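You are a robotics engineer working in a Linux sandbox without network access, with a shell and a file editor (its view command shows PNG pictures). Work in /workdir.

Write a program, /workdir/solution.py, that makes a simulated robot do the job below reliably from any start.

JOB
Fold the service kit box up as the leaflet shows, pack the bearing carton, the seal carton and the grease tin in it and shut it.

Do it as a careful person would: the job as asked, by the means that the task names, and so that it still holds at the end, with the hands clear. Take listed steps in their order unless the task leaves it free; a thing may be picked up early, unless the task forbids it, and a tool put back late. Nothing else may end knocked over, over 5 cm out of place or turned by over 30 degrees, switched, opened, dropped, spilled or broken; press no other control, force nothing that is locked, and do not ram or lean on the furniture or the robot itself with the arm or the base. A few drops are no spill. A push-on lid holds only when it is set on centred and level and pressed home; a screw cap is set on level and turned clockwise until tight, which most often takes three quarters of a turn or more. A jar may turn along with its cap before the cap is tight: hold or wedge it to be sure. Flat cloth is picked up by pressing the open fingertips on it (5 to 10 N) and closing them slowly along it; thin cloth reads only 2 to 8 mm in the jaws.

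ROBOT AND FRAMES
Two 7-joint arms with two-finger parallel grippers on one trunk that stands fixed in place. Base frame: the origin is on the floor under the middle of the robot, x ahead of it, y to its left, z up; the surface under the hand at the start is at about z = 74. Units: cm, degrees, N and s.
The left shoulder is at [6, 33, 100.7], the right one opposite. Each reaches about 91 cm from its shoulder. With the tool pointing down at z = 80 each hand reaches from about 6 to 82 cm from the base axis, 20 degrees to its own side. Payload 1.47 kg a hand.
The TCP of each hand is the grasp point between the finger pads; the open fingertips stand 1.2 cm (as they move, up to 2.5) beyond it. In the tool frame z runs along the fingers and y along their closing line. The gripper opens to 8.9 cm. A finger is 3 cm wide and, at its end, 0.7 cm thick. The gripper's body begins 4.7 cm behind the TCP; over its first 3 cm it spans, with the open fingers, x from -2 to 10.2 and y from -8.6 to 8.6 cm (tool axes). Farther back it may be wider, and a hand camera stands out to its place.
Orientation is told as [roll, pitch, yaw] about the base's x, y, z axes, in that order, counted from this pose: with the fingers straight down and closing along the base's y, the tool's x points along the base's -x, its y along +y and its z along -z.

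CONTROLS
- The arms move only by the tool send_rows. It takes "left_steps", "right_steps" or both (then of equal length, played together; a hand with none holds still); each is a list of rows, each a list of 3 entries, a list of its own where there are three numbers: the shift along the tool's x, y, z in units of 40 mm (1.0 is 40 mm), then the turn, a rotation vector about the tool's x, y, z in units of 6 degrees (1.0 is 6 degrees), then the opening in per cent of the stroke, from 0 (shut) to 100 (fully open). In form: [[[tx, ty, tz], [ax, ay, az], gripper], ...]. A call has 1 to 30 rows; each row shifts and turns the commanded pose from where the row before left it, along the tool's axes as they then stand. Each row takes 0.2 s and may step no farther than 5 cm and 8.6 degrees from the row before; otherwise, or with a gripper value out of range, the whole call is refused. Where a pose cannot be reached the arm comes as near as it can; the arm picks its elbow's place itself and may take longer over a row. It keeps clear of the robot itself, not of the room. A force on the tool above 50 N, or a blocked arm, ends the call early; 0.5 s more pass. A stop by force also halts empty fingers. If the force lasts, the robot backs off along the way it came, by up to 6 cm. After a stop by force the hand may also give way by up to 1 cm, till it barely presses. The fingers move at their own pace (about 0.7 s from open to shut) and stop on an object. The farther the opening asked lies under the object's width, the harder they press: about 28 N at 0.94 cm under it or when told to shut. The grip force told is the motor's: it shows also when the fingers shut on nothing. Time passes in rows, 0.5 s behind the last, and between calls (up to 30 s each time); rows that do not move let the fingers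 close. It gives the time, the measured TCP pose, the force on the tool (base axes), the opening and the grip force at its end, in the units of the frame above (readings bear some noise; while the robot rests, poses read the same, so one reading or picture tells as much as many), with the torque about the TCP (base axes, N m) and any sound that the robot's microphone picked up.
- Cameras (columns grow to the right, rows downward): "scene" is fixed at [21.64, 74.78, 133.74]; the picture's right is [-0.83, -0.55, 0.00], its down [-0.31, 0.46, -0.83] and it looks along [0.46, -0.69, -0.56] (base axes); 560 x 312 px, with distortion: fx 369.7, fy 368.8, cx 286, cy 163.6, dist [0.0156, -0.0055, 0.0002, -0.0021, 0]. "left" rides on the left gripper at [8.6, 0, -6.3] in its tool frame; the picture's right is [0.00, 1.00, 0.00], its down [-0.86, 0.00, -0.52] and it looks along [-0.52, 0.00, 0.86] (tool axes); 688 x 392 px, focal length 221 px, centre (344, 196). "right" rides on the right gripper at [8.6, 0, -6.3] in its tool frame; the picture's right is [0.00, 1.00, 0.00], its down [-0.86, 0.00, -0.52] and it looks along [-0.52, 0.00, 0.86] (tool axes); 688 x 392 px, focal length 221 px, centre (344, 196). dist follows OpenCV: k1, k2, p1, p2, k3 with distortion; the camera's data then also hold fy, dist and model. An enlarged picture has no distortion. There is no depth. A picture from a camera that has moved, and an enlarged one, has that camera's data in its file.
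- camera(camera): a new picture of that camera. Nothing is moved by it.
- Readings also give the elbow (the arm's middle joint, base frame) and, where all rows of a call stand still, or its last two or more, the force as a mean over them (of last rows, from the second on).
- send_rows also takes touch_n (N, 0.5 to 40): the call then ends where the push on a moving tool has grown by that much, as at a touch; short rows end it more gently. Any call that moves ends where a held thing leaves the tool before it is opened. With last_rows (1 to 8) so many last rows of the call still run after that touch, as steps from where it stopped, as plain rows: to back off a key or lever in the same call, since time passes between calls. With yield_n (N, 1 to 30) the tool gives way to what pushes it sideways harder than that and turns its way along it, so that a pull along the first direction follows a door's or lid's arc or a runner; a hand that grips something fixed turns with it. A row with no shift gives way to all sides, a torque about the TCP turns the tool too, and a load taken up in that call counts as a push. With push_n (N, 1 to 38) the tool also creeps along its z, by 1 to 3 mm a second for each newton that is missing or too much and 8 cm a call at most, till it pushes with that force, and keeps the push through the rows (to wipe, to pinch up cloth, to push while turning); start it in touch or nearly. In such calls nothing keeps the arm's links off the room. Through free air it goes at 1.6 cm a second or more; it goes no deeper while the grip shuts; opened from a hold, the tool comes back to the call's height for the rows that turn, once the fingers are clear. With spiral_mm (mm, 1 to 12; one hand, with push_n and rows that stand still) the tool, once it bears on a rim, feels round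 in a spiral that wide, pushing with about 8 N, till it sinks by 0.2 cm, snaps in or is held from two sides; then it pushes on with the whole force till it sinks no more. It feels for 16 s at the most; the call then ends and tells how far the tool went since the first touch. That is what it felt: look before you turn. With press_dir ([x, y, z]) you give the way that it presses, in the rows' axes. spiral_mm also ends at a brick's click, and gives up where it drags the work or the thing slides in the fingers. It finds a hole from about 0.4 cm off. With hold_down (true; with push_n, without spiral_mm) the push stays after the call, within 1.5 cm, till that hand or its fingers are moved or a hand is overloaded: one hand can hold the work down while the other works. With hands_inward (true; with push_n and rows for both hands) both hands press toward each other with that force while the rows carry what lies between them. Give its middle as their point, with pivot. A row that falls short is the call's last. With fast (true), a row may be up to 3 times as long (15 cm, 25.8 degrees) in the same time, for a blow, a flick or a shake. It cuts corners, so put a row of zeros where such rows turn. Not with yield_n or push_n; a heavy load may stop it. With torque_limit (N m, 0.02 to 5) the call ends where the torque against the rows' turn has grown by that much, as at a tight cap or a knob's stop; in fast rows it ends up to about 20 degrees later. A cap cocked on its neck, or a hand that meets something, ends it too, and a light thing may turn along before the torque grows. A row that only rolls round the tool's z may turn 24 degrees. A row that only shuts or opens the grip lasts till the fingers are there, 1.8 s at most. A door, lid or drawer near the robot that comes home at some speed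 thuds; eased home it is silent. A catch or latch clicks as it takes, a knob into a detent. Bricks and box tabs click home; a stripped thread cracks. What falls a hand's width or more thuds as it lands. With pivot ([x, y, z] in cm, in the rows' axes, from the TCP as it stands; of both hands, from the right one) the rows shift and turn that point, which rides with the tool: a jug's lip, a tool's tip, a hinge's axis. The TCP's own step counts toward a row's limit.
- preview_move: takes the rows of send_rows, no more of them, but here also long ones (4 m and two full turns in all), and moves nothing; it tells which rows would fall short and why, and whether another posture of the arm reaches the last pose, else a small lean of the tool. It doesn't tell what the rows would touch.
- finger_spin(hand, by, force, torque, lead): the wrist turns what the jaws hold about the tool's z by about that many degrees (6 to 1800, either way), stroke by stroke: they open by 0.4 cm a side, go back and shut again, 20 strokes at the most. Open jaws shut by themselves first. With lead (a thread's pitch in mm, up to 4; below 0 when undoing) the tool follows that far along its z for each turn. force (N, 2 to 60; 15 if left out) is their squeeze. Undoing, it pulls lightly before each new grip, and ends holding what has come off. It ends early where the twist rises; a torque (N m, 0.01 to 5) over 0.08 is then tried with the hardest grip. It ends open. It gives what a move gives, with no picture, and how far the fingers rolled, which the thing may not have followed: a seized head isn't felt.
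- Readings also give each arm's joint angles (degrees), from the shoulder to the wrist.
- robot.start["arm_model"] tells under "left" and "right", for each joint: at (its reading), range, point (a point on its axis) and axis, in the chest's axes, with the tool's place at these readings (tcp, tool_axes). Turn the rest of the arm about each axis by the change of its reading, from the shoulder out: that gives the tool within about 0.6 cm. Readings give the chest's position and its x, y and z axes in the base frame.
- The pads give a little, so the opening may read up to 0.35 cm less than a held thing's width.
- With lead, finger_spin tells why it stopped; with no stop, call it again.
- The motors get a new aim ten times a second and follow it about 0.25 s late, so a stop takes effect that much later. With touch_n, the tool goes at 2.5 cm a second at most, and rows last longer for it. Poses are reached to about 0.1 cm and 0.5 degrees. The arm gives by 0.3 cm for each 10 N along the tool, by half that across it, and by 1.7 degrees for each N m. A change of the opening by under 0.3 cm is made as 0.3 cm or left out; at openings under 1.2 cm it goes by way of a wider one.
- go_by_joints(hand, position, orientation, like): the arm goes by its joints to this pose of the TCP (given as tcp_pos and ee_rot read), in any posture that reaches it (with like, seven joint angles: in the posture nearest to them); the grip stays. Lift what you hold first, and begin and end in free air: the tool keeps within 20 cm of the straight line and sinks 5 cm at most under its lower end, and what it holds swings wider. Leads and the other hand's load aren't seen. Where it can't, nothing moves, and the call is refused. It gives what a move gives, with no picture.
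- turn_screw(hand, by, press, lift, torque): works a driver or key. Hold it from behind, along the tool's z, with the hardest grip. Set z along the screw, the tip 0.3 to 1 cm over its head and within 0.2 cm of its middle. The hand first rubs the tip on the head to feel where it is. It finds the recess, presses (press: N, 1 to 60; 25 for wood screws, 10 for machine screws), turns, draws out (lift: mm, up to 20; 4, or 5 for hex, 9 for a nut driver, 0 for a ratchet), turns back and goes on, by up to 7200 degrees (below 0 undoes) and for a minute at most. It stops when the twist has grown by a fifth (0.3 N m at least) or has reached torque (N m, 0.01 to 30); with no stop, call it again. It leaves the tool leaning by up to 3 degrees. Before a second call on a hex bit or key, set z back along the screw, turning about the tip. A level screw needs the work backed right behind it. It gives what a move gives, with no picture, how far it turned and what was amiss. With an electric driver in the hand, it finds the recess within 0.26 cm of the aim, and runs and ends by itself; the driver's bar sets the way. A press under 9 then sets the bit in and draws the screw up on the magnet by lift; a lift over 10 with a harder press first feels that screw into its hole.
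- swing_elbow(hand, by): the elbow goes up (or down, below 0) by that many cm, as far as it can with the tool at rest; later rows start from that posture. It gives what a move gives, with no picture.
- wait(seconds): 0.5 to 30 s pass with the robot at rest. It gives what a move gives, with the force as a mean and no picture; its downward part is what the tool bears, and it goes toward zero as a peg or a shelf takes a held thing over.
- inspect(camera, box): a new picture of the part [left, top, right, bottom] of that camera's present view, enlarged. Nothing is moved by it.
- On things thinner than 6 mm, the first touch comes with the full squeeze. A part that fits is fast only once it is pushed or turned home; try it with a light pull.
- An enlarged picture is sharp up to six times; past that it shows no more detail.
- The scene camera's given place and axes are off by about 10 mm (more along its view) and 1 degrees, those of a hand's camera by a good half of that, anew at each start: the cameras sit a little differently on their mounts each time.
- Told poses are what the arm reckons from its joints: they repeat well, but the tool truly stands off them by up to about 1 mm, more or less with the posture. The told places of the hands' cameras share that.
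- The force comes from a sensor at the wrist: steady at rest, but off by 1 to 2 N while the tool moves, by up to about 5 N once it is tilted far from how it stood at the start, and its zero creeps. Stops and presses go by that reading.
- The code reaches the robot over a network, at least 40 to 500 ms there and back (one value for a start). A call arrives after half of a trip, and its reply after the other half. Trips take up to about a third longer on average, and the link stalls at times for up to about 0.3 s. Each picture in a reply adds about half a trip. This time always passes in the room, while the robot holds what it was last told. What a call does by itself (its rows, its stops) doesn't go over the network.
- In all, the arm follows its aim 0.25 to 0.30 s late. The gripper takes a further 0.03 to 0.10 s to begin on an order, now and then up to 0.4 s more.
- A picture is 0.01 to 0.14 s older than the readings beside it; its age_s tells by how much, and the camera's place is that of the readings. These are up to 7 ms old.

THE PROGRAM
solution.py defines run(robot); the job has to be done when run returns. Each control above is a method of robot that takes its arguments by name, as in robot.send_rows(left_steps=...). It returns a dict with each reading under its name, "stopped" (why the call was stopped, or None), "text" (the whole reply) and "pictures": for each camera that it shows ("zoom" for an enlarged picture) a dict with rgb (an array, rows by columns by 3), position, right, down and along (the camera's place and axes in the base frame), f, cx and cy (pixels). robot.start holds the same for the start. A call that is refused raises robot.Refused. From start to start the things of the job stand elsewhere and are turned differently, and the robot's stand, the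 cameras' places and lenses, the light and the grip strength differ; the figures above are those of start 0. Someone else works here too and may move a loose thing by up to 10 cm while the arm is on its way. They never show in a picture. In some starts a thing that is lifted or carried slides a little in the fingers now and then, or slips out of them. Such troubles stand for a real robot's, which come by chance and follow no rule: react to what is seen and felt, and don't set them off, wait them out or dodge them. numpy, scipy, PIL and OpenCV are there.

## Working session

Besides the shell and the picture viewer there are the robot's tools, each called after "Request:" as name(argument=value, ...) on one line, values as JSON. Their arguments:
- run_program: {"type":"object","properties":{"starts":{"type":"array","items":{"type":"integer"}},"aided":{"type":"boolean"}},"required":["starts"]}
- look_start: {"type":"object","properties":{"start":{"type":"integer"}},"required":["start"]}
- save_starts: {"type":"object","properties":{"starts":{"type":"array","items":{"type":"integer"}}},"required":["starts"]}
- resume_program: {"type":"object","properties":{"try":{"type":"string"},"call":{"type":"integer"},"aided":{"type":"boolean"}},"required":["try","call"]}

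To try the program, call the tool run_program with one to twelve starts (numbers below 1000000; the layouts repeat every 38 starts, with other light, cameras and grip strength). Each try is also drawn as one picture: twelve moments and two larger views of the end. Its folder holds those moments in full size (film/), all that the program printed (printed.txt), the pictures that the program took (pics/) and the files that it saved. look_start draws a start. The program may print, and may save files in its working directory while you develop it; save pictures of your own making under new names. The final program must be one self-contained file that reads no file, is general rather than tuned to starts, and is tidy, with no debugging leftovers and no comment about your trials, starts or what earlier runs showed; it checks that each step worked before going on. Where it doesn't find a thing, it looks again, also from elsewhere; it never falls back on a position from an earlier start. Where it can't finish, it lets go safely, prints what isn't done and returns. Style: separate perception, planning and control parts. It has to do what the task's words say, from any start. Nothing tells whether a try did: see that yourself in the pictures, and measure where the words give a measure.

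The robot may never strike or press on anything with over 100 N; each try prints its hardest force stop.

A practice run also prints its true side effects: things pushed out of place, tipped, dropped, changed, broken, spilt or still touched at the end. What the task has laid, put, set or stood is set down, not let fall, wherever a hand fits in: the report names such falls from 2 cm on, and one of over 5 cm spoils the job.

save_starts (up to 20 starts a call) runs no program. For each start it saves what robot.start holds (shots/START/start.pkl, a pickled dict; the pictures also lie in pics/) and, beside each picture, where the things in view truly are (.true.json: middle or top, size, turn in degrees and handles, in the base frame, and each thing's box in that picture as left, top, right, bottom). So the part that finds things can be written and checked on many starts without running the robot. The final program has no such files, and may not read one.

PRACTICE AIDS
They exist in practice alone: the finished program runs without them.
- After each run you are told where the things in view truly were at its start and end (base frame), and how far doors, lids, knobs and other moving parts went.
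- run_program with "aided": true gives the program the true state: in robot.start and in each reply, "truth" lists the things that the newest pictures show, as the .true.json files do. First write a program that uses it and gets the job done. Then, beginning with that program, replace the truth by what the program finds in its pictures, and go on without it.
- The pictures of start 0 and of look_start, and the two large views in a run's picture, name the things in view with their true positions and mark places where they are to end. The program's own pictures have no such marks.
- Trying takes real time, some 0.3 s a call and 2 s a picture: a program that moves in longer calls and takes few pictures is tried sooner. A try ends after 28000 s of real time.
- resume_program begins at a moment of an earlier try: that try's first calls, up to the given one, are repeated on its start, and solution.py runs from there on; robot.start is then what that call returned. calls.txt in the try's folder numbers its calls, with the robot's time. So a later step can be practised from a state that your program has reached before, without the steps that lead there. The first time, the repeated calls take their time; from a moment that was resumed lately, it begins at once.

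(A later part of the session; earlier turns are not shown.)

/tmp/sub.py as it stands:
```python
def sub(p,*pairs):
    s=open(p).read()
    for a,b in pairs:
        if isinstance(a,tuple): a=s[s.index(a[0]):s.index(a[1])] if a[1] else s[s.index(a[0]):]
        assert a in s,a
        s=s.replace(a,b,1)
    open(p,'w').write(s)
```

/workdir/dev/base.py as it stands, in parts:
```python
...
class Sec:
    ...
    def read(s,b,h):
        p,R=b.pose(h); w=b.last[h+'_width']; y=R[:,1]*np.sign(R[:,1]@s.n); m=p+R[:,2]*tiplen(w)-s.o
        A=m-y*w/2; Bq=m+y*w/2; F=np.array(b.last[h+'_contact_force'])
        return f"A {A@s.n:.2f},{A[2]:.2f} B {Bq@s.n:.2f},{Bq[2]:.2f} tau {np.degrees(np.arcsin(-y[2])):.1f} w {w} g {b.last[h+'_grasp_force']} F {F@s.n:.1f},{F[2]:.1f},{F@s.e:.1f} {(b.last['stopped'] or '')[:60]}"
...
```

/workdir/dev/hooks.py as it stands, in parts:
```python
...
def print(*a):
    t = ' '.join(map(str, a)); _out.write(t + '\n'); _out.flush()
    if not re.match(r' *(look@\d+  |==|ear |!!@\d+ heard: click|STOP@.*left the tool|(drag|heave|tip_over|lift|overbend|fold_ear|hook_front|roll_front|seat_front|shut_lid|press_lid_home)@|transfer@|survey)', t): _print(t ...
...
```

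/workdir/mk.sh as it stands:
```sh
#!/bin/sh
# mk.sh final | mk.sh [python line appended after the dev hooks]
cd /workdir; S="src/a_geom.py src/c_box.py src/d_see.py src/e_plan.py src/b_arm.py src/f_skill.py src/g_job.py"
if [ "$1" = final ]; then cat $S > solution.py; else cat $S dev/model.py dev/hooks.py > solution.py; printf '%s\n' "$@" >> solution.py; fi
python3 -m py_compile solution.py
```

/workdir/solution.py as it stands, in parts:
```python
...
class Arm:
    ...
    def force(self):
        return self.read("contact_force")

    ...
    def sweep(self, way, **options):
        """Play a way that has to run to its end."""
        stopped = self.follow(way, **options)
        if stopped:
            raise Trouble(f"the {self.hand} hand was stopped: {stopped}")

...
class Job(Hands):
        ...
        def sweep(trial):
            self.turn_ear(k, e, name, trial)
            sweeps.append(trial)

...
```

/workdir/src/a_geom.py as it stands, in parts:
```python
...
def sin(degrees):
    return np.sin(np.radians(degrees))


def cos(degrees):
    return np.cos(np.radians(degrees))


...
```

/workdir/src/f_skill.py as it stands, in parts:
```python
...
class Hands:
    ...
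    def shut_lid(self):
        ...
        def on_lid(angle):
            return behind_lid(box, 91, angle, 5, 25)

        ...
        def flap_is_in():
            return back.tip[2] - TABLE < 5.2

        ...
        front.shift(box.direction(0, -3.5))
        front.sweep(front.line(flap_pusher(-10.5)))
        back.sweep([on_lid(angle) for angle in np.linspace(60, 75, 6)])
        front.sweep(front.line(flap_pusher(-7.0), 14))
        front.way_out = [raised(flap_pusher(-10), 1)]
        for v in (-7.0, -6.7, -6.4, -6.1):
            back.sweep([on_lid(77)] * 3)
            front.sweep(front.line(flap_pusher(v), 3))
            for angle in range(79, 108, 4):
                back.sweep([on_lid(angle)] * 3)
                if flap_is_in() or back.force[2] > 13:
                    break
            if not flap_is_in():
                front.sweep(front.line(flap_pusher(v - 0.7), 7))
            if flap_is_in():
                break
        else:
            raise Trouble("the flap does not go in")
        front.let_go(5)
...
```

```bash
cd /workdir; cat > tools/lid.py <<'E'
# lid.py RUN_startN first last: both fingertips in the box's section
import sys,re,numpy as np
from scipy.spatial.transform import Rotation as R
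d='/workdir/runs/'+sys.argv[1]; a,b=int(sys.argv[2]),int(sys.argv[3]); ls=int(sys.argv[4]) if len(sys.argv)>4 else 1
for e in re.split(r'\n(?=\d)',open(d+'/log.txt').read()):
    L=e.split('\n'); n=int(L[0].split()[0])
    if a<=n<=b and 'send_rows' in L[0]:
        pl=[float(x) for x in re.search(r'\[(.*?)\]',L[3]).group(1).split()]; yaw=np.radians(pl[2]); v=np.array([-np.sin(yaw),np.cos(yaw)])*ls
        o=[]
        for l in L[1:3][::-ls]:
            g=lambda k:np.array(eval(re.search(k+r'=(\[.*?\])',l).group(1)))
            ax=R.from_euler('xyz',g(' r'),degrees=True).as_matrix()@np.diag([-1,1,-1.]); t=g('p')+ax[:,2]*2.42; F=g('F')
            o.append('v%.2f z%.2f F%.0f,%.0f'%((t[:2]-pl[:2])@v,t[2]-74,F[:2]@v,F[2]))
        st=dict(re.findall(r'(\w+)=(-?\d+)',L[3]))
        print(n,'F' if ("'right'" in L[0])==(ls>0) else 'B','|',o[0],'|',o[1],'|',*[k+st.get(k,'0') for k in('BW','LID','FL','fW','nW','FW','IW')],pl[1])
E
python3 tools/lid.py 071_start83 614 678
```

```text
614 B | v-9.03 z3.78 F1,23 | v32.08 z17.62 F1,0 | BW18 LID0 FL37 fW101 nW101 FW89 IW86 -5.38
616 B | v-9.04 z3.78 F1,23 | v9.34 z9.81 F1,1 | BW84 LID8 FL37 fW101 nW101 FW89 IW86 -5.38
617 B | v-9.05 z3.78 F1,22 | v3.96 z6.78 F1,2 | BW91 LID59 FL37 fW101 nW101 FW89 IW86 -5.38
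618 F | v-9.08 z4.46 F-0,-0 | v3.97 z6.73 F1,2 | BW91 LID59 FL37 fW101 nW101 FW89 IW86 -5.38
619 F | v-12.47 z4.32 F0,-0 | v3.98 z6.73 F1,2 | BW91 LID59 FL37 fW101 nW101 FW89 IW86 -5.38
620 F | v-11.82 z4.34 F0,-1 | v3.97 z6.73 F0,2 | BW91 LID59 FL37 fW101 nW101 FW89 IW86 -5.38
621 B | v-11.76 z4.36 F0,-1 | v3.57 z5.70 F2,4 | BW91 LID72 FL37 fW101 nW101 FW89 IW86 -5.38
622 F | v-8.48 z4.29 F-5,-1 | v3.72 z6.05 F6,11 | BW90 LID66 FL95 fW101 nW101 FW89 IW86 -5.38
623 B | v-8.45 z4.27 F-4,-1 | v3.72 z6.04 F7,14 | BW91 LID66 FL95 fW101 nW101 FW89 IW86 -5.4
624 F | v-8.45 z4.26 F-4,-1 | v3.72 z6.04 F7,14 | BW91 LID66 FL95 fW101 nW101 FW89 IW86 -5.4
625 B | v-8.45 z4.25 F-4,-1 | v3.70 z6.03 F7,15 | BW91 LID66 FL96 fW101 nW101 FW89 IW86 -5.4
626 F | v-9.00 z4.18 F-3,-1 | v3.63 z5.92 F6,12 | BW91 LID69 FL87 fW101 nW101 FW89 IW86 -5.42
627 B | v-9.00 z4.20 F-3,-0 | v3.63 z5.93 F5,10 | BW91 LID68 FL87 fW101 nW101 FW89 IW86 -5.42
628 F | v-8.12 z4.20 F-4,-1 | v3.65 z5.96 F5,11 | BW91 LID68 FL104 fW101 nW101 FW89 IW86 -5.42
629 B | v-8.12 z4.19 F-4,-1 | v3.64 z5.95 F6,13 | BW91 LID68 FL104 fW101 nW101 FW89 IW86 -5.42
630 B | v-8.15 z4.22 F-4,-1 | v3.59 z5.80 F7,15 | BW91 LID70 FL106 fW101 nW101 FW89 IW86 -5.42
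631 F | v-8.59 z4.31 F-2,-1 | v3.48 z5.56 F4,8 | BW91 LID75 FL100 fW101 nW101 FW89 IW86 -5.42
632 B | v-8.59 z4.36 F-2,-0 | v3.59 z5.58 F2,3 | BW89 LID77 FL98 fW101 nW101 FW89 IW86 -5.42
633 F | v-8.00 z4.32 F-7,0 | v3.70 z5.58 F4,4 | BW85 LID81 FL104 fW101 nW101 FW89 IW86 -5.37
634 B | v-7.98 z4.32 F-7,-0 | v3.69 z5.57 F5,6 | BW85 LID81 FL104 fW101 nW101 FW89 IW86 -5.37
635 B | v-8.01 z4.27 F-7,-0 | v3.64 z5.57 F8,12 | BW86 LID80 FL104 fW101 nW101 FW89 IW86 -5.38
636 B | v-8.09 z4.23 F-8,-1 | v3.59 z5.55 F9,15 | BW86 LID80 FL104 fW101 nW101 FW89 IW86 -5.38
637 F | v-8.45 z4.21 F-3,-0 | v3.32 z5.46 F4,12 | BW90 LID78 FL102 fW101 nW101 FW89 IW86 -5.38
638 B | v-8.36 z4.33 F-2,-0 | v3.48 z5.57 F2,2 | BW86 LID82 FL98 fW101 nW101 FW89 IW86 -5.35
639 F | v-8.06 z4.26 F-7,-0 | v3.32 z5.57 F4,4 | BW85 LID82 FL102 fW101 nW101 FW89 IW86 -5.05
640 B | v-8.04 z4.29 F-6,-0 | v3.32 z5.56 F5,6 | BW85 LID82 FL102 fW101 nW101 FW89 IW86 -5.05
641 B | v-8.08 z4.24 F-6,-0 | v3.30 z5.53 F7,10 | BW86 LID82 FL102 fW101 nW101 FW89 IW86 -5.05
642 B | v-8.14 z4.20 F-7,-0 | v3.23 z5.52 F8,14 | BW86 LID82 FL102 fW101 nW101 FW89 IW86 -5.05
643 F | v-8.46 z4.26 F-3,-2 | v3.01 z5.39 F4,10 | BW89 LID81 FL99 fW101 nW101 FW89 IW86 -5.05
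644 B | v-8.76 z4.36 F1,-1 | v3.26 z18.66 F0,0 | BW89 LID85 FL88 fW101 nW101 FW89 IW86 -4.6
645 F | v-12.10 z14.41 F0,-0 | v3.16 z18.63 F0,0 | BW86 LID85 FL88 fW101 nW101 FW89 IW86 -4.52
646 B | v-12.09 z14.37 F0,-1 | v3.16 z18.63 F0,0 | BW86 LID85 FL88 fW101 nW101 FW89 IW86 -4.52
648 F | v-12.09 z14.37 F0,-1 | v31.40 z17.58 F0,-0 | BW86 LID85 FL88 fW101 nW101 FW89 IW86 -4.52
652 F | v-20.59 z17.56 F0,-1 | v31.36 z17.56 F0,-0 | BW86 LID85 FL88 fW101 nW101 FW89 IW86 -4.52
656 F | v-8.97 z4.51 F0,-1 | v31.36 z17.56 F0,0 | BW86 LID85 FL88 fW101 nW101 FW89 IW86 -4.52
657 F | v-8.99 z3.86 F0,-1 | v31.35 z17.56 F1,0 | BW86 LID85 FL88 fW101 nW101 FW89 IW86 -4.52
658 F | v-8.97 z3.82 F-0,20 | v31.36 z17.57 F0,0 | BW86 LID84 FL88 fW101 nW101 FW89 IW87 -4.52
659 F | v-8.97 z3.81 F-1,22 | v31.36 z17.57 F0,0 | BW86 LID84 FL88 fW101 nW101 FW89 IW87 -4.52
660 B | v-8.97 z3.81 F-1,22 | v31.41 z17.61 F1,0 | BW86 LID84 FL88 fW101 nW101 FW89 IW87 -4.52
662 B | v-8.96 z3.81 F-1,23 | v2.52 z5.45 F0,1 | BW87 LID92 FL87 fW100 nW100 FW89 IW87 -4.52
663 B | v-8.96 z3.81 F-1,22 | v3.92 z6.63 F0,1 | BW87 LID94 FL86 fW100 nW100 FW89 IW87 -4.52
664 F | v-8.97 z4.39 F0,-1 | v3.90 z6.61 F-0,0 | BW87 LID94 FL86 fW100 nW100 FW89 IW87 -4.52
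665 F | v-12.50 z4.42 F1,-1 | v3.91 z6.61 F-0,1 | BW87 LID94 FL86 fW100 nW100 FW89 IW87 -4.52
666 F | v-11.83 z4.44 F0,-0 | v3.90 z6.61 F-0,0 | BW87 LID94 FL86 fW100 nW100 FW89 IW87 -4.52
667 B | v-11.80 z4.45 F0,-0 | v3.50 z5.51 F0,0 | BW87 LID94 FL86 fW100 nW100 FW89 IW87 -4.52
668 F | v-8.29 z4.43 F0,-0 | v3.50 z5.53 F0,0 | BW87 LID94 FL86 fW100 nW100 FW89 IW87 -4.52
669 B | v-8.32 z4.43 F0,-1 | v3.39 z5.39 F1,0 | BW87 LID94 FL86 fW100 nW100 FW89 IW87 -4.52
670 F | v-8.32 z4.43 F0,-0 | v3.39 z5.40 F1,0 | BW87 LID94 FL86 fW100 nW100 FW89 IW87 -4.52
671 B | v-8.32 z4.43 F0,-1 | v3.38 z5.31 F1,0 | BW87 LID94 FL86 fW100 nW100 FW89 IW87 -4.52
672 B | v-8.32 z4.43 F0,-1 | v3.33 z5.05 F0,0 | BW87 LID94 FL86 fW100 nW100 FW89 IW87 -4.52
673 F | v-11.27 z10.48 F0,-1 | v3.33 z5.05 F0,0 | BW87 LID94 FL86 fW100 nW100 FW89 IW87 -4.52
674 B | v-11.27 z10.44 F0,-1 | v3.18 z4.71 F1,2 | BW87 LID94 FL85 fW100 nW100 FW89 IW87 -4.52
675 B | v-11.27 z10.45 F-0,-1 | v3.19 z4.60 F1,5 | BW87 LID95 FL85 fW100 nW100 FW89 IW87 -4.52
676 B | v-11.27 z10.46 F-0,-1 | v3.17 z4.55 F2,9 | BW87 LID95 FL84 fW100 nW100 FW89 IW87 -4.52
677 B | v-11.26 z10.46 F-0,-1 | v3.15 z4.54 F4,14 | BW88 LID95 FL85 fW100 nW100 FW89 IW87 -4.52
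678 B | v-11.27 z10.45 F0,-1 | v3.10 z5.33 F0,0 | BW87 LID96 FL84 fW100 nW100 FW89 IW87 -4.52
```

```bash
cd /workdir; for s in 98 113 91 76 77 78 79 81 84 85; do e=$(grep -o "^shut_lid@[0-9]*" runs/071_start$s/dev.txt | head -1 | cut -d@ -f2); b=$(grep -o "== shut the lid @[0-9]*" runs/071_start$s/dev.txt | cut -d@ -f2); ls=1; [ $s = 113 ] && ls=-1; echo "$s: $((e-b)) calls; $(python3 tools/lid.py 071_start$s $b $e $ls | awk '{print $2,$4,$6,$9,$10,$13,$14}' | sed -n '12,$p' | awk '{printf "%s%s/%s/%s ", $1,$5,$6,$7}' | sed 's/LID//g; s/FL//g; s/BF/B/g; s/FF/F/g')"; done
```

```text
98: 28 calls; F5,8/70/91 B6,10/70/92 F6,9/70/93 B6,10/71/94 B5,9/76/97 B4,9/80/96 B5,11/82/95 F2,3/88/92 B2,2/89/90 B1,3/93/90 B2,7/93/90 B4,12/92/90 B0,-0/96/90 
113: 28 calls; F3,9/70/98 B4,10/70/98 F4,10/70/98 B4,12/70/98 B3,11/75/102 B5,15/75/102 F2,8/81/95 F1,8/81/95 B1,6/88/92 B0,5/92/92 B2,10/92/92 B3,14/92/92 B-1,1/94/92 
91: 38 calls; F6,9/67/93 B7,12/67/93 F7,11/67/93 B8,13/67/93 F6,10/70/84 B5,9/70/84 F6,10/69/102 B6,10/69/102 B5,10/73/105 B7,14/74/105 F4,8/80/95 B0,-1/84/88 F1,1/84/88 B2,3/84/88 B2,3/87/88 B2,4/89/88 F1,3/90/88 B2,3/92/87 B3,5/93/86 B1,7/94/86 B3,12/94/86 B4,17/92/88 B0,-1/96/84 
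76: 30 calls; F4,9/69/95 B4,11/68/95 F4,11/68/95 B6,12/68/97 B4,11/72/100 B5,12/77/102 B5,14/78/101 F2,6/86/93 F1,7/86/93 B1,6/86/93 B2,5/91/93 B3,8/92/93 B4,12/92/93 B5,16/92/93 B-0,1/93/93 
77: 30 calls; F4,8/69/93 B4,10/69/93 F4,10/69/93 B5,12/69/95 B3,9/76/100 B3,10/78/100 B4,12/80/99 B6,16/81/98 F2,5/92/98 B-1,-1/93/98 B0,3/93/98 B1,6/93/98 B2,11/93/98 B3,16/92/98 B-1,-1/93/98 
78: 30 calls; F7,10/66/95 B7,11/66/95 F7,11/66/96 B7,13/66/96 B5,10/74/104 B6,12/76/103 B7,16/77/102 F2,5/87/92 F2,5/87/92 B3,5/87/92 B2,5/91/92 B4,8/92/92 B4,12/92/92 B5,16/92/92 B0,1/94/92 
79: 37 calls; F5,10/68/91 B5,12/67/92 F5,12/67/92 B6,14/68/92 F4,12/69/82 B4,10/69/82 F5,12/68/98 B6,13/68/99 B3,10/72/104 B5,13/75/104 F3,9/79/95 B-1,1/84/88 F1,2/84/88 B2,5/84/88 B2,6/86/88 B2,4/90/88 F2,4/90/88 B1,4/92/87 B1,5/94/85 B2,9/94/86 B3,13/93/87 B-0,1/95/87 
81: 38 calls; F5,8/69/92 B5,10/69/93 F5,10/68/94 B6,12/68/94 B7,14/70/96 F5,10/74/88 B2,5/74/88 F4,5/74/104 B4,8/74/104 B5,11/73/105 B7,14/74/105 F3,8/80/95 B1,-0/85/88 F2,1/85/88 B3,3/85/88 B4,6/86/89 B3,4/90/88 F2,3/90/88 B2,3/92/87 B2,4/94/85 B4,8/94/85 B4,12/94/86 B1,-0/95/86 
84: 30 calls; F5,7/69/91 B5,9/69/92 F5,9/69/92 B6,10/69/93 B6,12/70/94 B5,10/76/98 B4,10/80/97 B5,12/82/95 F1,3/92/95 B-0,-0/92/95 B1,2/93/95 B2,6/93/95 B2,9/93/95 B4,14/92/95 B0,-1/94/95 
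85: 40 calls; F5,8/68/93 B5,10/68/93 F5,10/68/93 B6,11/68/93 B6,14/69/96 F3,10/72/88 B2,5/73/87 F2,5/73/104 B2,7/73/104 B4,10/72/106 B5,13/74/105 F2,8/79/95 B-0,-0/84/87 F1,1/84/94 B2,2/84/94 B3,6/84/94 B2,8/85/94 B3,8/88/89 F1,2/93/86 B0,2/93/86 B1,3/94/86 B1,6/94/86 B2,10/94/86 B4,15/92/89 B-1,-1/95/89 
```

```bash
cd /workdir; python3 - <<'E'
exec(open('/tmp/sub.py').read())
sub('src/f_skill.py',('''            for angle in range(79, 108, 4):
                back.sweep([on_lid(angle)] * 3)
                if flap_is_in() or back.force[2] > 13:''','''            for angle in range(79, 112, 4):
                back.sweep([on_lid(angle)] * 3)
                if flap_is_in() or back.force[2] > 19:'''))
E
cp /tmp/sub.py tools/sub.py; ./mk.sh; cp solution.py dev/sol_075.py; rm -rf dev/src_075; cp -r src dev/src_075
```

```text
(no output)
```

Request:
run_program(starts=[84,113,86,87,88,89,90,92,93,94,95,96], aided=true)

```text
start 84: the program ran to its end; ended at 1241 s after 615 calls; force stops 0; side effects: none; picture: runs/075_start84/film.png
truly, at the start (base frame, cm): service kit box middle [66.6, -0.2, 74.1], turned 7.0 degrees; bearing carton middle [62.8, -33.6, 74.8], turned -179.0 degrees; service kit box inside top [66.5, 0.0, 74.3], turned 7.0 degrees; seal carton middle [48.1, -2.3, 74.8], turned -153.0 degrees; grease tin middle [60.0, 35.4, 74.9], turned 43.0 degrees; service kit box left lid wing middle [54.1, 18.3, 74.1], turned to 0.0 degrees (shut 90.0, open 0.0); service kit box left front ear middle [56.8, -11.7, 74.1], turned to 0.0 degrees (shut 90.0, open 0.0); service kit box left back ear middle [54.4, 8.4, 74.1], turned to 0.0 degrees (shut 90.0, open 0.0); service kit box left side middle [55.6, -1.6, 74.1], turned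 to 0.0 degrees (shut 90.0, open 0.0); service kit box lid middle [64.2, 19.3, 74.1], turned to 0.0 degrees (shut 90.0, open 0.0); service kit box lid flap middle [63.0, 28.3, 74.1], turned to 0.0 degrees (shut 90.0, open 0.0); service kit box back wall middle [65.3, 9.8, 74.1], turned to -0.0 degrees (shut 90.0, open 0.0); service kit box front wall middle [67.8, -10.2, 74.1], turned to -0.0 degrees (shut 90.0, open 0.0); service kit box wall top middle [68.1, -12.4, 74.1], turned to 0.0 degrees (shut 90.0, open 0.0); service kit box inner wall middle [68.3, -14.6, 74.1], turned to 0.0 degrees (shut 90.0, open 0.0); service kit box right lid wing middle [74.2, 20.8, 74.1], turned to 0.0 degrees (shut 90.0, open 0.0)
truly, at the end (base frame, cm): service kit box inside top [55.8, -5.0, 74.3], turned 1.0 degrees; service kit box wall top middle [55.9, -13.0, 77.9], turned to 93.7 degrees (shut 90.0, open 0.0); service kit box front wall middle [55.9, -13.4, 76.1], turned to 89.2 degrees (shut 90.0, open 0.0); service kit box inner wall middle [55.9, -12.7, 76.0], turned to 85.2 degrees (shut 90.0, open 0.0); service kit box lid middle [55.8, -4.5, 77.6], turned to 95.5 degrees (shut 90.0, open 0.0); service kit box left side middle [46.6, -5.3, 76.1], turned to 89.5 degrees (shut 90.0, open 0.0); service kit box right side middle [64.9, -5.1, 76.1], turned to 90.3 degrees (shut 90.0, open 0.0); service kit box back wall middle [55.7, 3.1, 76.1], turned to 86.9 degrees (shut 90.0, open 0.0)
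truly, parts that move: service kit box left lid wing turns from 90 (shut) to 0 (open) degrees: 0 at the start, -0.1 to 172 on the way, 101.1 at the end; service kit box left front ear turns from 90 (shut) to 0 (open) degrees: 0 at the start, -78.9 to 158.6 on the way, 89.5 at the end; service kit box left back ear turns from 90 (shut) to 0 (open) degrees: 0 at the start, -78.9 to 158.4 on the way, 89.2 at the end; service kit box left side turns from 90 (shut) to 0 (open) degrees: 0 at the start, 0 to 160.7 on the way, 89.5 at the end; service kit box lid turns from 90 (shut) to 0 (open) degrees: 0 at the start, -1.1 to 95.5 on the way, 95.5 at the end; service kit box lid flap turns from 90 (shut) to 0 (open) degrees: 0 at the start, -0.1 to 99 on the way, 83.8 at the end; service kit box back wall turns from 90 (shut) to 0 (open) degrees: -0 at the start, -2 to 90.7 on the way, 86.9 at the end; service kit box front wall turns from 90 (shut) to 0 (open) degrees: -0 at the start, -0 to 90.7 on the way, 89.2 at the end
The box is folded, packed and shut.
end fS=90 nS=90 fFE=90 nFE=90 fBE=89 nBE=89 FW=89 WT=94 IW=85 BW=87 LID=96 fW=100 nW=101 FL=84 cpu 25

start 113: the program ran to its end; ended at 932 s after 516 calls; force stops 0; side effects: none; picture: runs/075_start113/film.png
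truly, at the start (base frame, cm): service kit box middle [51.9, -5.7, 74.1], turned 174.0 degrees; bearing carton middle [71.8, -48.2, 74.8], turned 35.0 degrees; service kit box inside top [51.9, -5.9, 74.3], turned 174.0 degrees; seal carton middle [46.3, -42.4, 74.8], turned -93.0 degrees; grease tin middle [62.4, 18.1, 74.9], turned 37.0 degrees; service kit box lid flap middle [48.9, -34.3, 74.1], turned to 0.0 degrees (shut 90.0, open 0.0); service kit box lid middle [49.9, -25.3, 74.1], turned to 0.0 degrees (shut 90.0, open 0.0); service kit box right lid wing middle [39.8, -24.5, 74.1], turned to 0.0 degrees (shut 90.0, open 0.0); service kit box left lid wing middle [59.9, -26.6, 74.1], turned to 0.0 degrees (shut 90.0, open 0.0); service kit box right front ear middle [42.0, 5.5, 74.1], turned to 0.0 degrees (shut 90.0, open 0.0); service kit box right side middle [40.9, -4.6, 74.1], turned to 0.0 degrees (shut 90.0, open 0.0); service kit box front wall middle [52.9, 4.3, 74.1], turned to -0.0 degrees (shut 90.0, open 0.0); service kit box back wall middle [50.8, -15.8, 74.1], turned to -0.0 degrees (shut 90.0, open 0.0); service kit box wall top middle [53.2, 6.5, 74.1], turned to 0.0 degrees (shut 90.0, open 0.0); service kit box inner wall middle [53.4, 8.7, 74.1], turned to 0.0 degrees (shut 90.0, open 0.0); service kit box right back ear middle [39.9, -14.5, 74.1], turned to 0.0 degrees (shut 90.0, open 0.0)
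truly, at the end (base frame, cm): service kit box middle [52.8, 4.6, 74.2], turned 178.0 degrees; bearing carton middle [71.8, -48.2, 74.8], turned 35.0 degrees; service kit box inside top [52.8, 4.4, 74.3], turned 178.0 degrees; seal carton middle [46.3, -42.4, 74.8], turned -93.0 degrees; grease tin middle [61.9, 36.0, 74.9], turned 37.0 degrees; service kit box wall top middle [53.3, 15.0, 77.5], turned to 45.9 degrees (shut 90.0, open 0.0); service kit box inner wall middle [53.2, 13.2, 78.4], turned to 63.3 degrees (shut 90.0, open 0.0); service kit box lid flap middle [51.6, -24.1, 74.2], turned to 0.0 degrees (shut 90.0, open 0.0); service kit box front wall middle [53.2, 13.9, 75.7], turned to 52.1 degrees (shut 90.0, open 0.0); service kit box right front ear middle [46.5, 12.7, 75.9], turned to 88.2 degrees (shut 90.0, open 0.0); service kit box left front ear middle [59.9, 12.2, 75.9], turned to 88.2 degrees (shut 90.0, open 0.0); service kit box lid middle [52.0, -15.0, 74.2], turned to -0.0 degrees (shut 90.0, open 0.0); service kit box left lid wing middle [62.1, -15.7, 74.2], turned to 1.2 degrees (shut 90.0, open 0.0); service kit box right lid wing middle [41.9, -14.9, 74.2], turned to 1.3 degrees (shut 90.0, open 0.0); service kit box right side middle [43.8, 5.0, 76.1], turned to 92.2 degrees (shut 90.0, open 0.0); service kit box left side middle [61.9, 4.2, 76.1], turned to 92.2 degrees (shut 90.0, open 0.0)
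truly, parts that move: service kit box lid flap turns from 90 (shut) to 0 (open) degrees: 0 at the start, 0 to 0 on the way, 0 at the end; service kit box lid turns from 90 (shut) to 0 (open) degrees: 0 at the start, 0 to 1 on the way, -0 at the end; service kit box right lid wing turns from 90 (shut) to 0 (open) degrees: 0 at the start, 0 to 3 on the way, 1.3 at the end; service kit box left lid wing turns from 90 (shut) to 0 (open) degrees: 0 at the start, 0 to 4.2 on the way, 1.2 at the end; service kit box right front ear turns from 90 (shut) to 0 (open) degrees: 0 at the start, -78.9 to 158.2 on the way, 88.2 at the end; service kit box right side turns from 90 (shut) to 0 (open) degrees: 0 at the start, 0 to 160.7 on the way, 92.2 at the end; service kit box front wall turns from 90 (shut) to 0 (open) degrees: -0 at the start, -0 to 91.1 on the way, 52.1 at the end; service kit box back wall turns from 90 (shut) to 0 (open) degrees: -0 at the start, -1 to 12.7 on the way, 0 at the end
locking the front wall: it is not locked yet
locking the front wall: it is not locked yet
locking the front wall: it is not locked yet
locking the front wall: it is not locked yet
locking the front wall: it is not locked yet
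locking the front wall: it is not locked yet
Stopped: locking the front wall did not work. Not done: roll the front wall over and lock it; fold the wings and the flap; fold the back wall; pack th
end fS=92 nS=92 fFE=88 nFE=88 fBE=83 nBE=83 FW=52 WT=46 IW=63 cpu 18

start 86: the program ran to its end; ended at 1114 s after 624 calls; force stops 0; side effects: none; picture: runs/075_start86/film.png
truly, at the start (base frame, cm): service kit box middle [54.4, 8.7, 74.1], turned 150.0 degrees; bearing carton middle [69.3, -23.8, 74.8], turned 27.0 degrees; service kit box inside top [54.4, 8.6, 74.3], turned 150.0 degrees; seal carton middle [53.9, -29.3, 74.8], turned 19.0 degrees; grease tin middle [58.4, 38.6, 74.9], turned -97.0 degrees; service kit box right side middle [44.9, 14.3, 74.1], turned to 0.0 degrees (shut 90.0, open 0.0); service kit box right front ear middle [50.0, 23.1, 74.1], turned to 0.0 degrees (shut 90.0, open 0.0); service kit box right back ear middle [39.9, 5.6, 74.1], turned to 0.0 degrees (shut 90.0, open 0.0); service kit box lid flap middle [40.1, -16.2, 74.1], turned to 0.0 degrees (shut 90.0, open 0.0); service kit box front wall middle [59.5, 17.5, 74.1], turned to -0.0 degrees (shut 90.0, open 0.0); service kit box wall top middle [60.6, 19.4, 74.1], turned to 0.0 degrees (shut 90.0, open 0.0); service kit box lid middle [44.7, -8.3, 74.1], turned to 0.0 degrees (shut 90.0, open 0.0); service kit box back wall middle [49.4, 0.0, 74.1], turned to -0.0 degrees (shut 90.0, open 0.0); service kit box left lid wing middle [53.3, -13.5, 74.1], turned to 0.0 degrees (shut 90.0, open 0.0); service kit box inner wall middle [61.7, 21.3, 74.1], turned to 0.0 degrees (shut 90.0, open 0.0); service kit box right lid wing middle [35.7, -3.4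, 74.1], turned to 0.0 degrees (shut 90.0, open 0.0)
truly, at the end (base frame, cm): service kit box inside top [51.8, 5.2, 74.3], turned 179.0 degrees; service kit box wall top middle [52.0, 13.2, 77.9], turned to 92.3 degrees (shut 90.0, open 0.0); service kit box front wall middle [52.0, 13.6, 76.1], turned to 89.2 degrees (shut 90.0, open 0.0); service kit box inner wall middle [51.9, 12.8, 76.1], turned to 86.7 degrees (shut 90.0, open 0.0); service kit box lid middle [51.7, 4.9, 77.6], turned to 92.9 degrees (shut 90.0, open 0.0); service kit box right lid wing middle [43.3, 5.3, 76.2], turned to 101.0 degrees (shut 90.0, open 0.0); service kit box right side middle [42.6, 5.6, 76.1], turned to 89.2 degrees (shut 90.0, open 0.0); service kit box left side middle [60.9, 5.1, 76.1], turned to 89.2 degrees (shut 90.0, open 0.0); service kit box back wall middle [51.6, -2.8, 76.1], turned to 89.6 degrees (shut 90.0, open 0.0); leaflet middle [81.4, 9.8, 87.3], turned -99.0 degrees
truly, parts that move: service kit box right side turns from 90 (shut) to 0 (open) degrees: 0 at the start, 0 to 160.8 on the way, 89.2 at the end; service kit box right front ear turns from 90 (shut) to 0 (open) degrees: 0 at the start, -78.9 to 157.4 on the way, 89.5 at the end; service kit box right back ear turns from 90 (shut) to 0 (open) degrees: 0 at the start, -78.9 to 156.4 on the way, 89.5 at the end; service kit box lid flap turns from 90 (shut) to 0 (open) degrees: 0 at the start, -0.1 to 102.3 on the way, 87.1 at the end; service kit box front wall turns from 90 (shut) to 0 (open) degrees: -0 at the start, -0 to 90.7 on the way, 89.2 at the end; service kit box wall top turns from 90 (shut) to 0 (open) degrees: 0 at the start, 0 to 98.4 on the way, 92.3 at the end; service kit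 box lid turns from 90 (shut) to 0 (open) degrees: 0 at the start, -1 to 92.9 on the way, 92.9 at the end; service kit box back wall turns from 90 (shut) to 0 (open) degrees: -0 at the start, -1.4 to 90.7 on the way, 89.6 at the end
The box is folded, packed and shut.
end fS=89 nS=89 fFE=90 nFE=90 fBE=90 nBE=90 FW=89 WT=92 IW=87 BW=90 LID=93 fW=100 nW=101 FL=87 cpu 24

start 87: the program ran to its end; ended at 1185 s after 658 calls; force stops 0; side effects: none; picture: runs/075_start87/film.png
truly, at the start (base frame, cm): service kit box middle [58.2, -14.4, 74.1], turned 15.0 degrees; bearing carton middle [77.1, -42.3, 74.8], turned 68.0 degrees; service kit box inside top [58.2, -14.2, 74.3], turned 15.0 degrees; seal carton middle [52.8, -41.4, 74.8], turned 41.0 degrees; grease tin middle [58.1, 26.1, 74.9], turned 114.0 degrees; service kit box lid flap middle [51.0, 13.4, 74.1], turned to 0.0 degrees (shut 90.0, open 0.0); service kit box lid middle [53.3, 4.6, 74.1], turned to 0.0 degrees (shut 90.0, open 0.0); service kit box left lid wing middle [43.4, 2.3, 74.1], turned to 0.0 degrees (shut 90.0, open 0.0); service kit box right lid wing middle [63.0, 7.4, 74.1], turned to 0.0 degrees (shut 90.0, open 0.0); service kit box back wall middle [55.7, -4.6, 74.1], turned to -0.0 degrees (shut 90.0, open 0.0); service kit box left back ear middle [45.0, -7.5, 74.1], turned to 0.0 degrees (shut 90.0, open 0.0); service kit box right back ear middle [66.4, -1.9, 74.1], turned to 0.0 degrees (shut 90.0, open 0.0); service kit box left front ear middle [50.1, -27.0, 74.1], turned to 0.0 degrees (shut 90.0, open 0.0); service kit box left side middle [47.5, -17.2, 74.1], turned to 0.0 degrees (shut 90.0, open 0.0); service kit box right side middle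 [69.0, -11.6, 74.1], turned to 0.0 degrees (shut 90.0, open 0.0); service kit box inner wall middle [61.9, -28.4, 74.1], turned to 0.0 degrees (shut 90.0, open 0.0)
truly, at the end (base frame, cm): service kit box inside top [53.0, -5.4, 74.3], turned 0.0 degrees; service kit box wall top middle [52.9, -13.4, 77.9], turned to 93.1 degrees (shut 90.0, open 0.0); service kit box front wall middle [52.9, -13.7, 76.1], turned to 89.2 degrees (shut 90.0, open 0.0); service kit box inner wall middle [52.9, -13.0, 76.1], turned to 85.8 degrees (shut 90.0, open 0.0); service kit box lid middle [53.0, -4.9, 77.6], turned to 95.5 degrees (shut 90.0, open 0.0); service kit box left side middle [43.8, -5.5, 76.1], turned to 89.5 degrees (shut 90.0, open 0.0); service kit box right side middle [62.1, -5.6, 76.1], turned to 90.0 degrees (shut 90.0, open 0.0); service kit box back wall middle [53.0, 2.7, 76.1], turned to 86.9 degrees (shut 90.0, open 0.0); leaflet middle [86.4, -8.9, 87.3], turned -97.0 degrees
truly, parts that move: service kit box lid flap turns from 90 (shut) to 0 (open) degrees: 0 at the start, -0.1 to 98.9 on the way, 83.8 at the end; service kit box lid turns from 90 (shut) to 0 (open) degrees: 0 at the start, -1.2 to 95.5 on the way, 95.5 at the end; service kit box left lid wing turns from 90 (shut) to 0 (open) degrees: 0 at the start, -0.1 to 172 on the way, 100.7 at the end; service kit box right lid wing turns from 90 (shut) to 0 (open) degrees: 0 at the start, -0.1 to 172 on the way, 99.3 at the end; service kit box back wall turns from 90 (shut) to 0 (open) degrees: -0 at the start, -2 to 90.7 on the way, 86.9 at the end; service kit box left back ear turns from 90 (shut) to 0 (open) degrees: 0 at the start, -78.9 to 159.1 on the way, 89.2 at the end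; service kit box right back ear turns from 90 (shut) to 0 (open) degrees: 0 at the start, -78.9 to 157.6 on the way, 89.3 at the end; service kit box left front ear turns from 90 (shut) to 0 (open) degrees: 0 at the start, -78.9 to 160.5 on the way, 89.5 at the end
The box is folded, packed and shut.
end fS=90 nS=90 fFE=90 nFE=90 fBE=89 nBE=89 FW=89 WT=93 IW=86 BW=87 LID=96 fW=99 nW=101 FL=84 cpu 30

start 88: the program ran to its end; ended at 1179 s after 574 calls; force stops 0; side effects: none; picture: runs/075_start88/film.png
truly, at the start (base frame, cm): service kit box middle [57.6, -11.1, 74.1], turned 1.0 degrees; bearing carton middle [56.0, -36.1, 74.8], turned -64.0 degrees; service kit box inside top [57.6, -10.9, 74.3], turned 1.0 degrees; seal carton middle [41.7, -34.8, 74.8], turned 13.0 degrees; grease tin middle [67.4, 34.2, 74.9], turned -62.0 degrees; service kit box left lid wing middle [47.1, 8.6, 74.1], turned to 0.0 degrees (shut 90.0, open 0.0); service kit box lid middle [57.3, 8.5, 74.1], turned to 0.0 degrees (shut 90.0, open 0.0); service kit box left back ear middle [46.4, -1.3, 74.1], turned to 0.0 degrees (shut 90.0, open 0.0); service kit box lid flap middle [57.1, 17.6, 74.1], turned to 0.0 degrees (shut 90.0, open 0.0); service kit box left front ear middle [46.8, -21.5, 74.1], turned to 0.0 degrees (shut 90.0, open 0.0); service kit box back wall middle [57.4, -1.0, 74.1], turned to -0.0 degrees (shut 90.0, open 0.0); service kit box left side middle [46.6, -11.3, 74.1], turned to 0.0 degrees (shut 90.0, open 0.0); service kit box wall top middle [57.9, -23.4, 74.1], turned to 0.0 degrees (shut 90.0, open 0.0); service kit box inner wall middle [57.9, -25.6, 74.1], turned to 0.0 degrees (shut 90.0, open 0.0); service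 kit box front wall middle [57.8, -21.2, 74.1], turned to -0.0 degrees (shut 90.0, open 0.0); service kit box right lid wing middle [67.4, 9.0, 74.1], turned to 0.0 degrees (shut 90.0, open 0.0)
truly, at the end (base frame, cm): service kit box inside top [54.2, -5.7, 74.3], turned 3.0 degrees; service kit box wall top middle [54.6, -13.7, 77.9], turned to 92.3 degrees (shut 90.0, open 0.0); service kit box front wall middle [54.6, -14.0, 76.1], turned to 89.2 degrees (shut 90.0, open 0.0); service kit box inner wall middle [54.5, -13.3, 76.1], turned to 86.6 degrees (shut 90.0, open 0.0); service kit box lid middle [54.2, -5.3, 77.6], turned to 94.0 degrees (shut 90.0, open 0.0); service kit box left side middle [45.1, -6.3, 76.1], turned to 89.3 degrees (shut 90.0, open 0.0); service kit box right side middle [63.4, -5.5, 76.1], turned to 89.4 degrees (shut 90.0, open 0.0); service kit box back wall middle [53.9, 2.3, 76.1], turned to 88.5 degrees (shut 90.0, open 0.0); leaflet middle [90.7, -10.3, 87.3], turned -106.0 degrees
truly, parts that move: service kit box left lid wing turns from 90 (shut) to 0 (open) degrees: 0 at the start, -0.1 to 172 on the way, 101.5 at the end; service kit box lid turns from 90 (shut) to 0 (open) degrees: 0 at the start, -1.2 to 94 on the way, 94 at the end; service kit box left back ear turns from 90 (shut) to 0 (open) degrees: 0 at the start, -78.9 to 157.6 on the way, 89.3 at the end; service kit box lid flap turns from 90 (shut) to 0 (open) degrees: 0 at the start, -0.1 to 99.3 on the way, 85.8 at the end; service kit box left front ear turns from 90 (shut) to 0 (open) degrees: 0 at the start, -78.9 to 159 on the way, 89.5 at the end; service kit box back wall turns from 90 (shut) to 0 (open) degrees: -0 at the start, -1.6 to 90.7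 on the way, 88.5 at the end; service kit box left side turns from 90 (shut) to 0 (open) degrees: 0 at the start, 0 to 160.6 on the way, 89.3 at the end; service kit box wall top turns from 90 (shut) to 0 (open) degrees: 0 at the start, 0 to 98.4 on the way, 92.3 at the end
The box is folded, packed and shut.
end fS=89 nS=89 fFE=90 nFE=90 fBE=89 nBE=89 FW=89 WT=92 IW=87 BW=88 LID=94 fW=100 nW=102 FL=86 cpu 23

start 89: the program ran to its end; ended at 1151 s after 671 calls; force stops 0; side effects: none; picture: runs/075_start89/film.png
truly, at the start (base frame, cm): service kit box middle [52.0, 4.1, 74.1], turned -160.0 degrees; bearing carton middle [74.5, -26.9, 74.8], turned -159.0 degrees; service kit box inside top [52.1, 3.9, 74.3], turned -160.0 degrees; seal carton middle [54.2, -39.5, 74.8], turned 130.0 degrees; grease tin middle [67.9, 38.0, 74.9], turned -82.0 degrees; service kit box inner wall middle [47.0, 17.7, 74.1], turned to 0.0 degrees (shut 90.0, open 0.0); service kit box wall top middle [47.7, 15.6, 74.1], turned to 0.0 degrees (shut 90.0, open 0.0); service kit box front wall middle [48.5, 13.5, 74.1], turned to -0.0 degrees (shut 90.0, open 0.0); service kit box right lid wing middle [49.5, -18.1, 74.1], turned to 0.0 degrees (shut 90.0, open 0.0); service kit box right front ear middle [38.1, 9.7, 74.1], turned to 0.0 degrees (shut 90.0, open 0.0); service kit box right back ear middle [45.2, -9.2, 74.1], turned to 0.0 degrees (shut 90.0, open 0.0); service kit box left front ear middle [58.8, 17.4, 74.1], turned to 0.0 degrees (shut 90.0, open 0.0); service kit box lid middle [58.9, -14.3, 74.1], turned to 0.0 degrees (shut 90.0, open 0.0); service kit box right side middle [41.7, 0.2, 74.1], turned to 0.0 degrees (shut 90.0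, open 0.0); service kit box back wall middle [55.5, -5.4, 74.1], turned to -0.0 degrees (shut 90.0, open 0.0); service kit box lid flap middle [62.1, -22.9, 74.1], turned to 0.0 degrees (shut 90.0, open 0.0)
truly, at the end (base frame, cm): service kit box middle [52.1, 8.1, 74.2], turned -177.0 degrees; bearing carton middle [74.5, -26.9, 74.8], turned -159.0 degrees; service kit box inside top [52.1, 7.9, 74.3], turned -177.0 degrees; seal carton middle [54.2, -39.5, 74.8], turned 130.0 degrees; grease tin middle [67.9, 38.0, 74.9], turned -82.0 degrees; service kit box inner wall middle [51.6, 18.4, 77.6], turned to 64.8 degrees (shut 90.0, open 0.0); service kit box wall top middle [51.6, 19.7, 76.1], turned to 50.7 degrees (shut 90.0, open 0.0); service kit box lid flap middle [53.5, -20.6, 74.2], turned to -0.0 degrees (shut 90.0, open 0.0); service kit box front wall middle [51.7, 18.0, 75.0], turned to 25.8 degrees (shut 90.0, open 0.0); service kit box left front ear middle [58.5, 16.3, 75.9], turned to 87.4 degrees (shut 90.0, open 0.0); service kit box right front ear middle [44.8, 15.9, 76.2], turned to 81.6 degrees (shut 90.0, open 0.0); service kit box lid middle [53.1, -11.5, 74.2], turned to 0.0 degrees (shut 90.0, open 0.0); service kit box right lid wing middle [43.0, -12.3, 74.5], turned to 13.6 degrees (shut 90.0, open 0.0); service kit box left lid wing middle [63.2, -11.3, 74.5], turned to 12.7 degrees (shut 90.0, open 0.0); service kit box left side middle [61.2, 8.5, 76.1], turned to 92.3 degrees (shut 90.0, open 0.0); service kit box right side middle [42.9, 7.6, 76.1], turned to 87.1 degrees (shut 90.0, open 0.0)
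truly, parts that move: service kit box inner wall turns from 90 (shut) to 0 (open) degrees: 0 at the start, -1.3 to 110.4 on the way, 64.8 at the end; service kit box wall top turns from 90 (shut) to 0 (open) degrees: 0 at the start, 0 to 96.8 on the way, 50.7 at the end; service kit box front wall turns from 90 (shut) to 0 (open) degrees: -0 at the start, -0 to 90.7 on the way, 25.8 at the end; service kit box right lid wing turns from 90 (shut) to 0 (open) degrees: 0 at the start, -0.1 to 32.3 on the way, 13.6 at the end; service kit box right front ear turns from 90 (shut) to 0 (open) degrees: 0 at the start, -78.9 to 157.3 on the way, 81.6 at the end; service kit box right back ear turns from 90 (shut) to 0 (open) degrees: 0 at the start, -78.9 to 159.2 on the way, 82.1 at the end; service kit box left front ear turns from 90 (shut) to 0 (open) degrees: 0 at the start, -78.9 to 156.3 on the way, 87.4 at the end; service kit box lid turns from 90 (shut) to 0 (open) degrees: 0 at the start, -0.1 to 1.1 on the way, 0 at the end
locking the front wall: it is not locked yet
locking the front wall: it is not locked yet
locking the front wall: it is not locked yet
locking the front wall: it is not locked yet
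  look@527 BAD (180, 69) [ 0.02  0.06 -0.1 ] FW=90/52 WT=90/51 IW=90/65
  look@531 BAD (271, 102) [ 0.02  0.06 -0.1 ] FW=90/52 WT=90/51 IW=90/65
  look@535 BAD (258, 94) [ 0.02  0.06 -0.1 ] FW=90/52 WT=90/51 IW=90/65
breaking the far wing: the box does not look as it should
  look@543 BAD (184, 93) [ 0.05  0.03 -0.19] FW=90/52 WT=90/51 IW=90/65
  look@576 BAD (238, 100) [-0.15  0.06  0.11] FW=90/26 WT=90/51 IW=90/65
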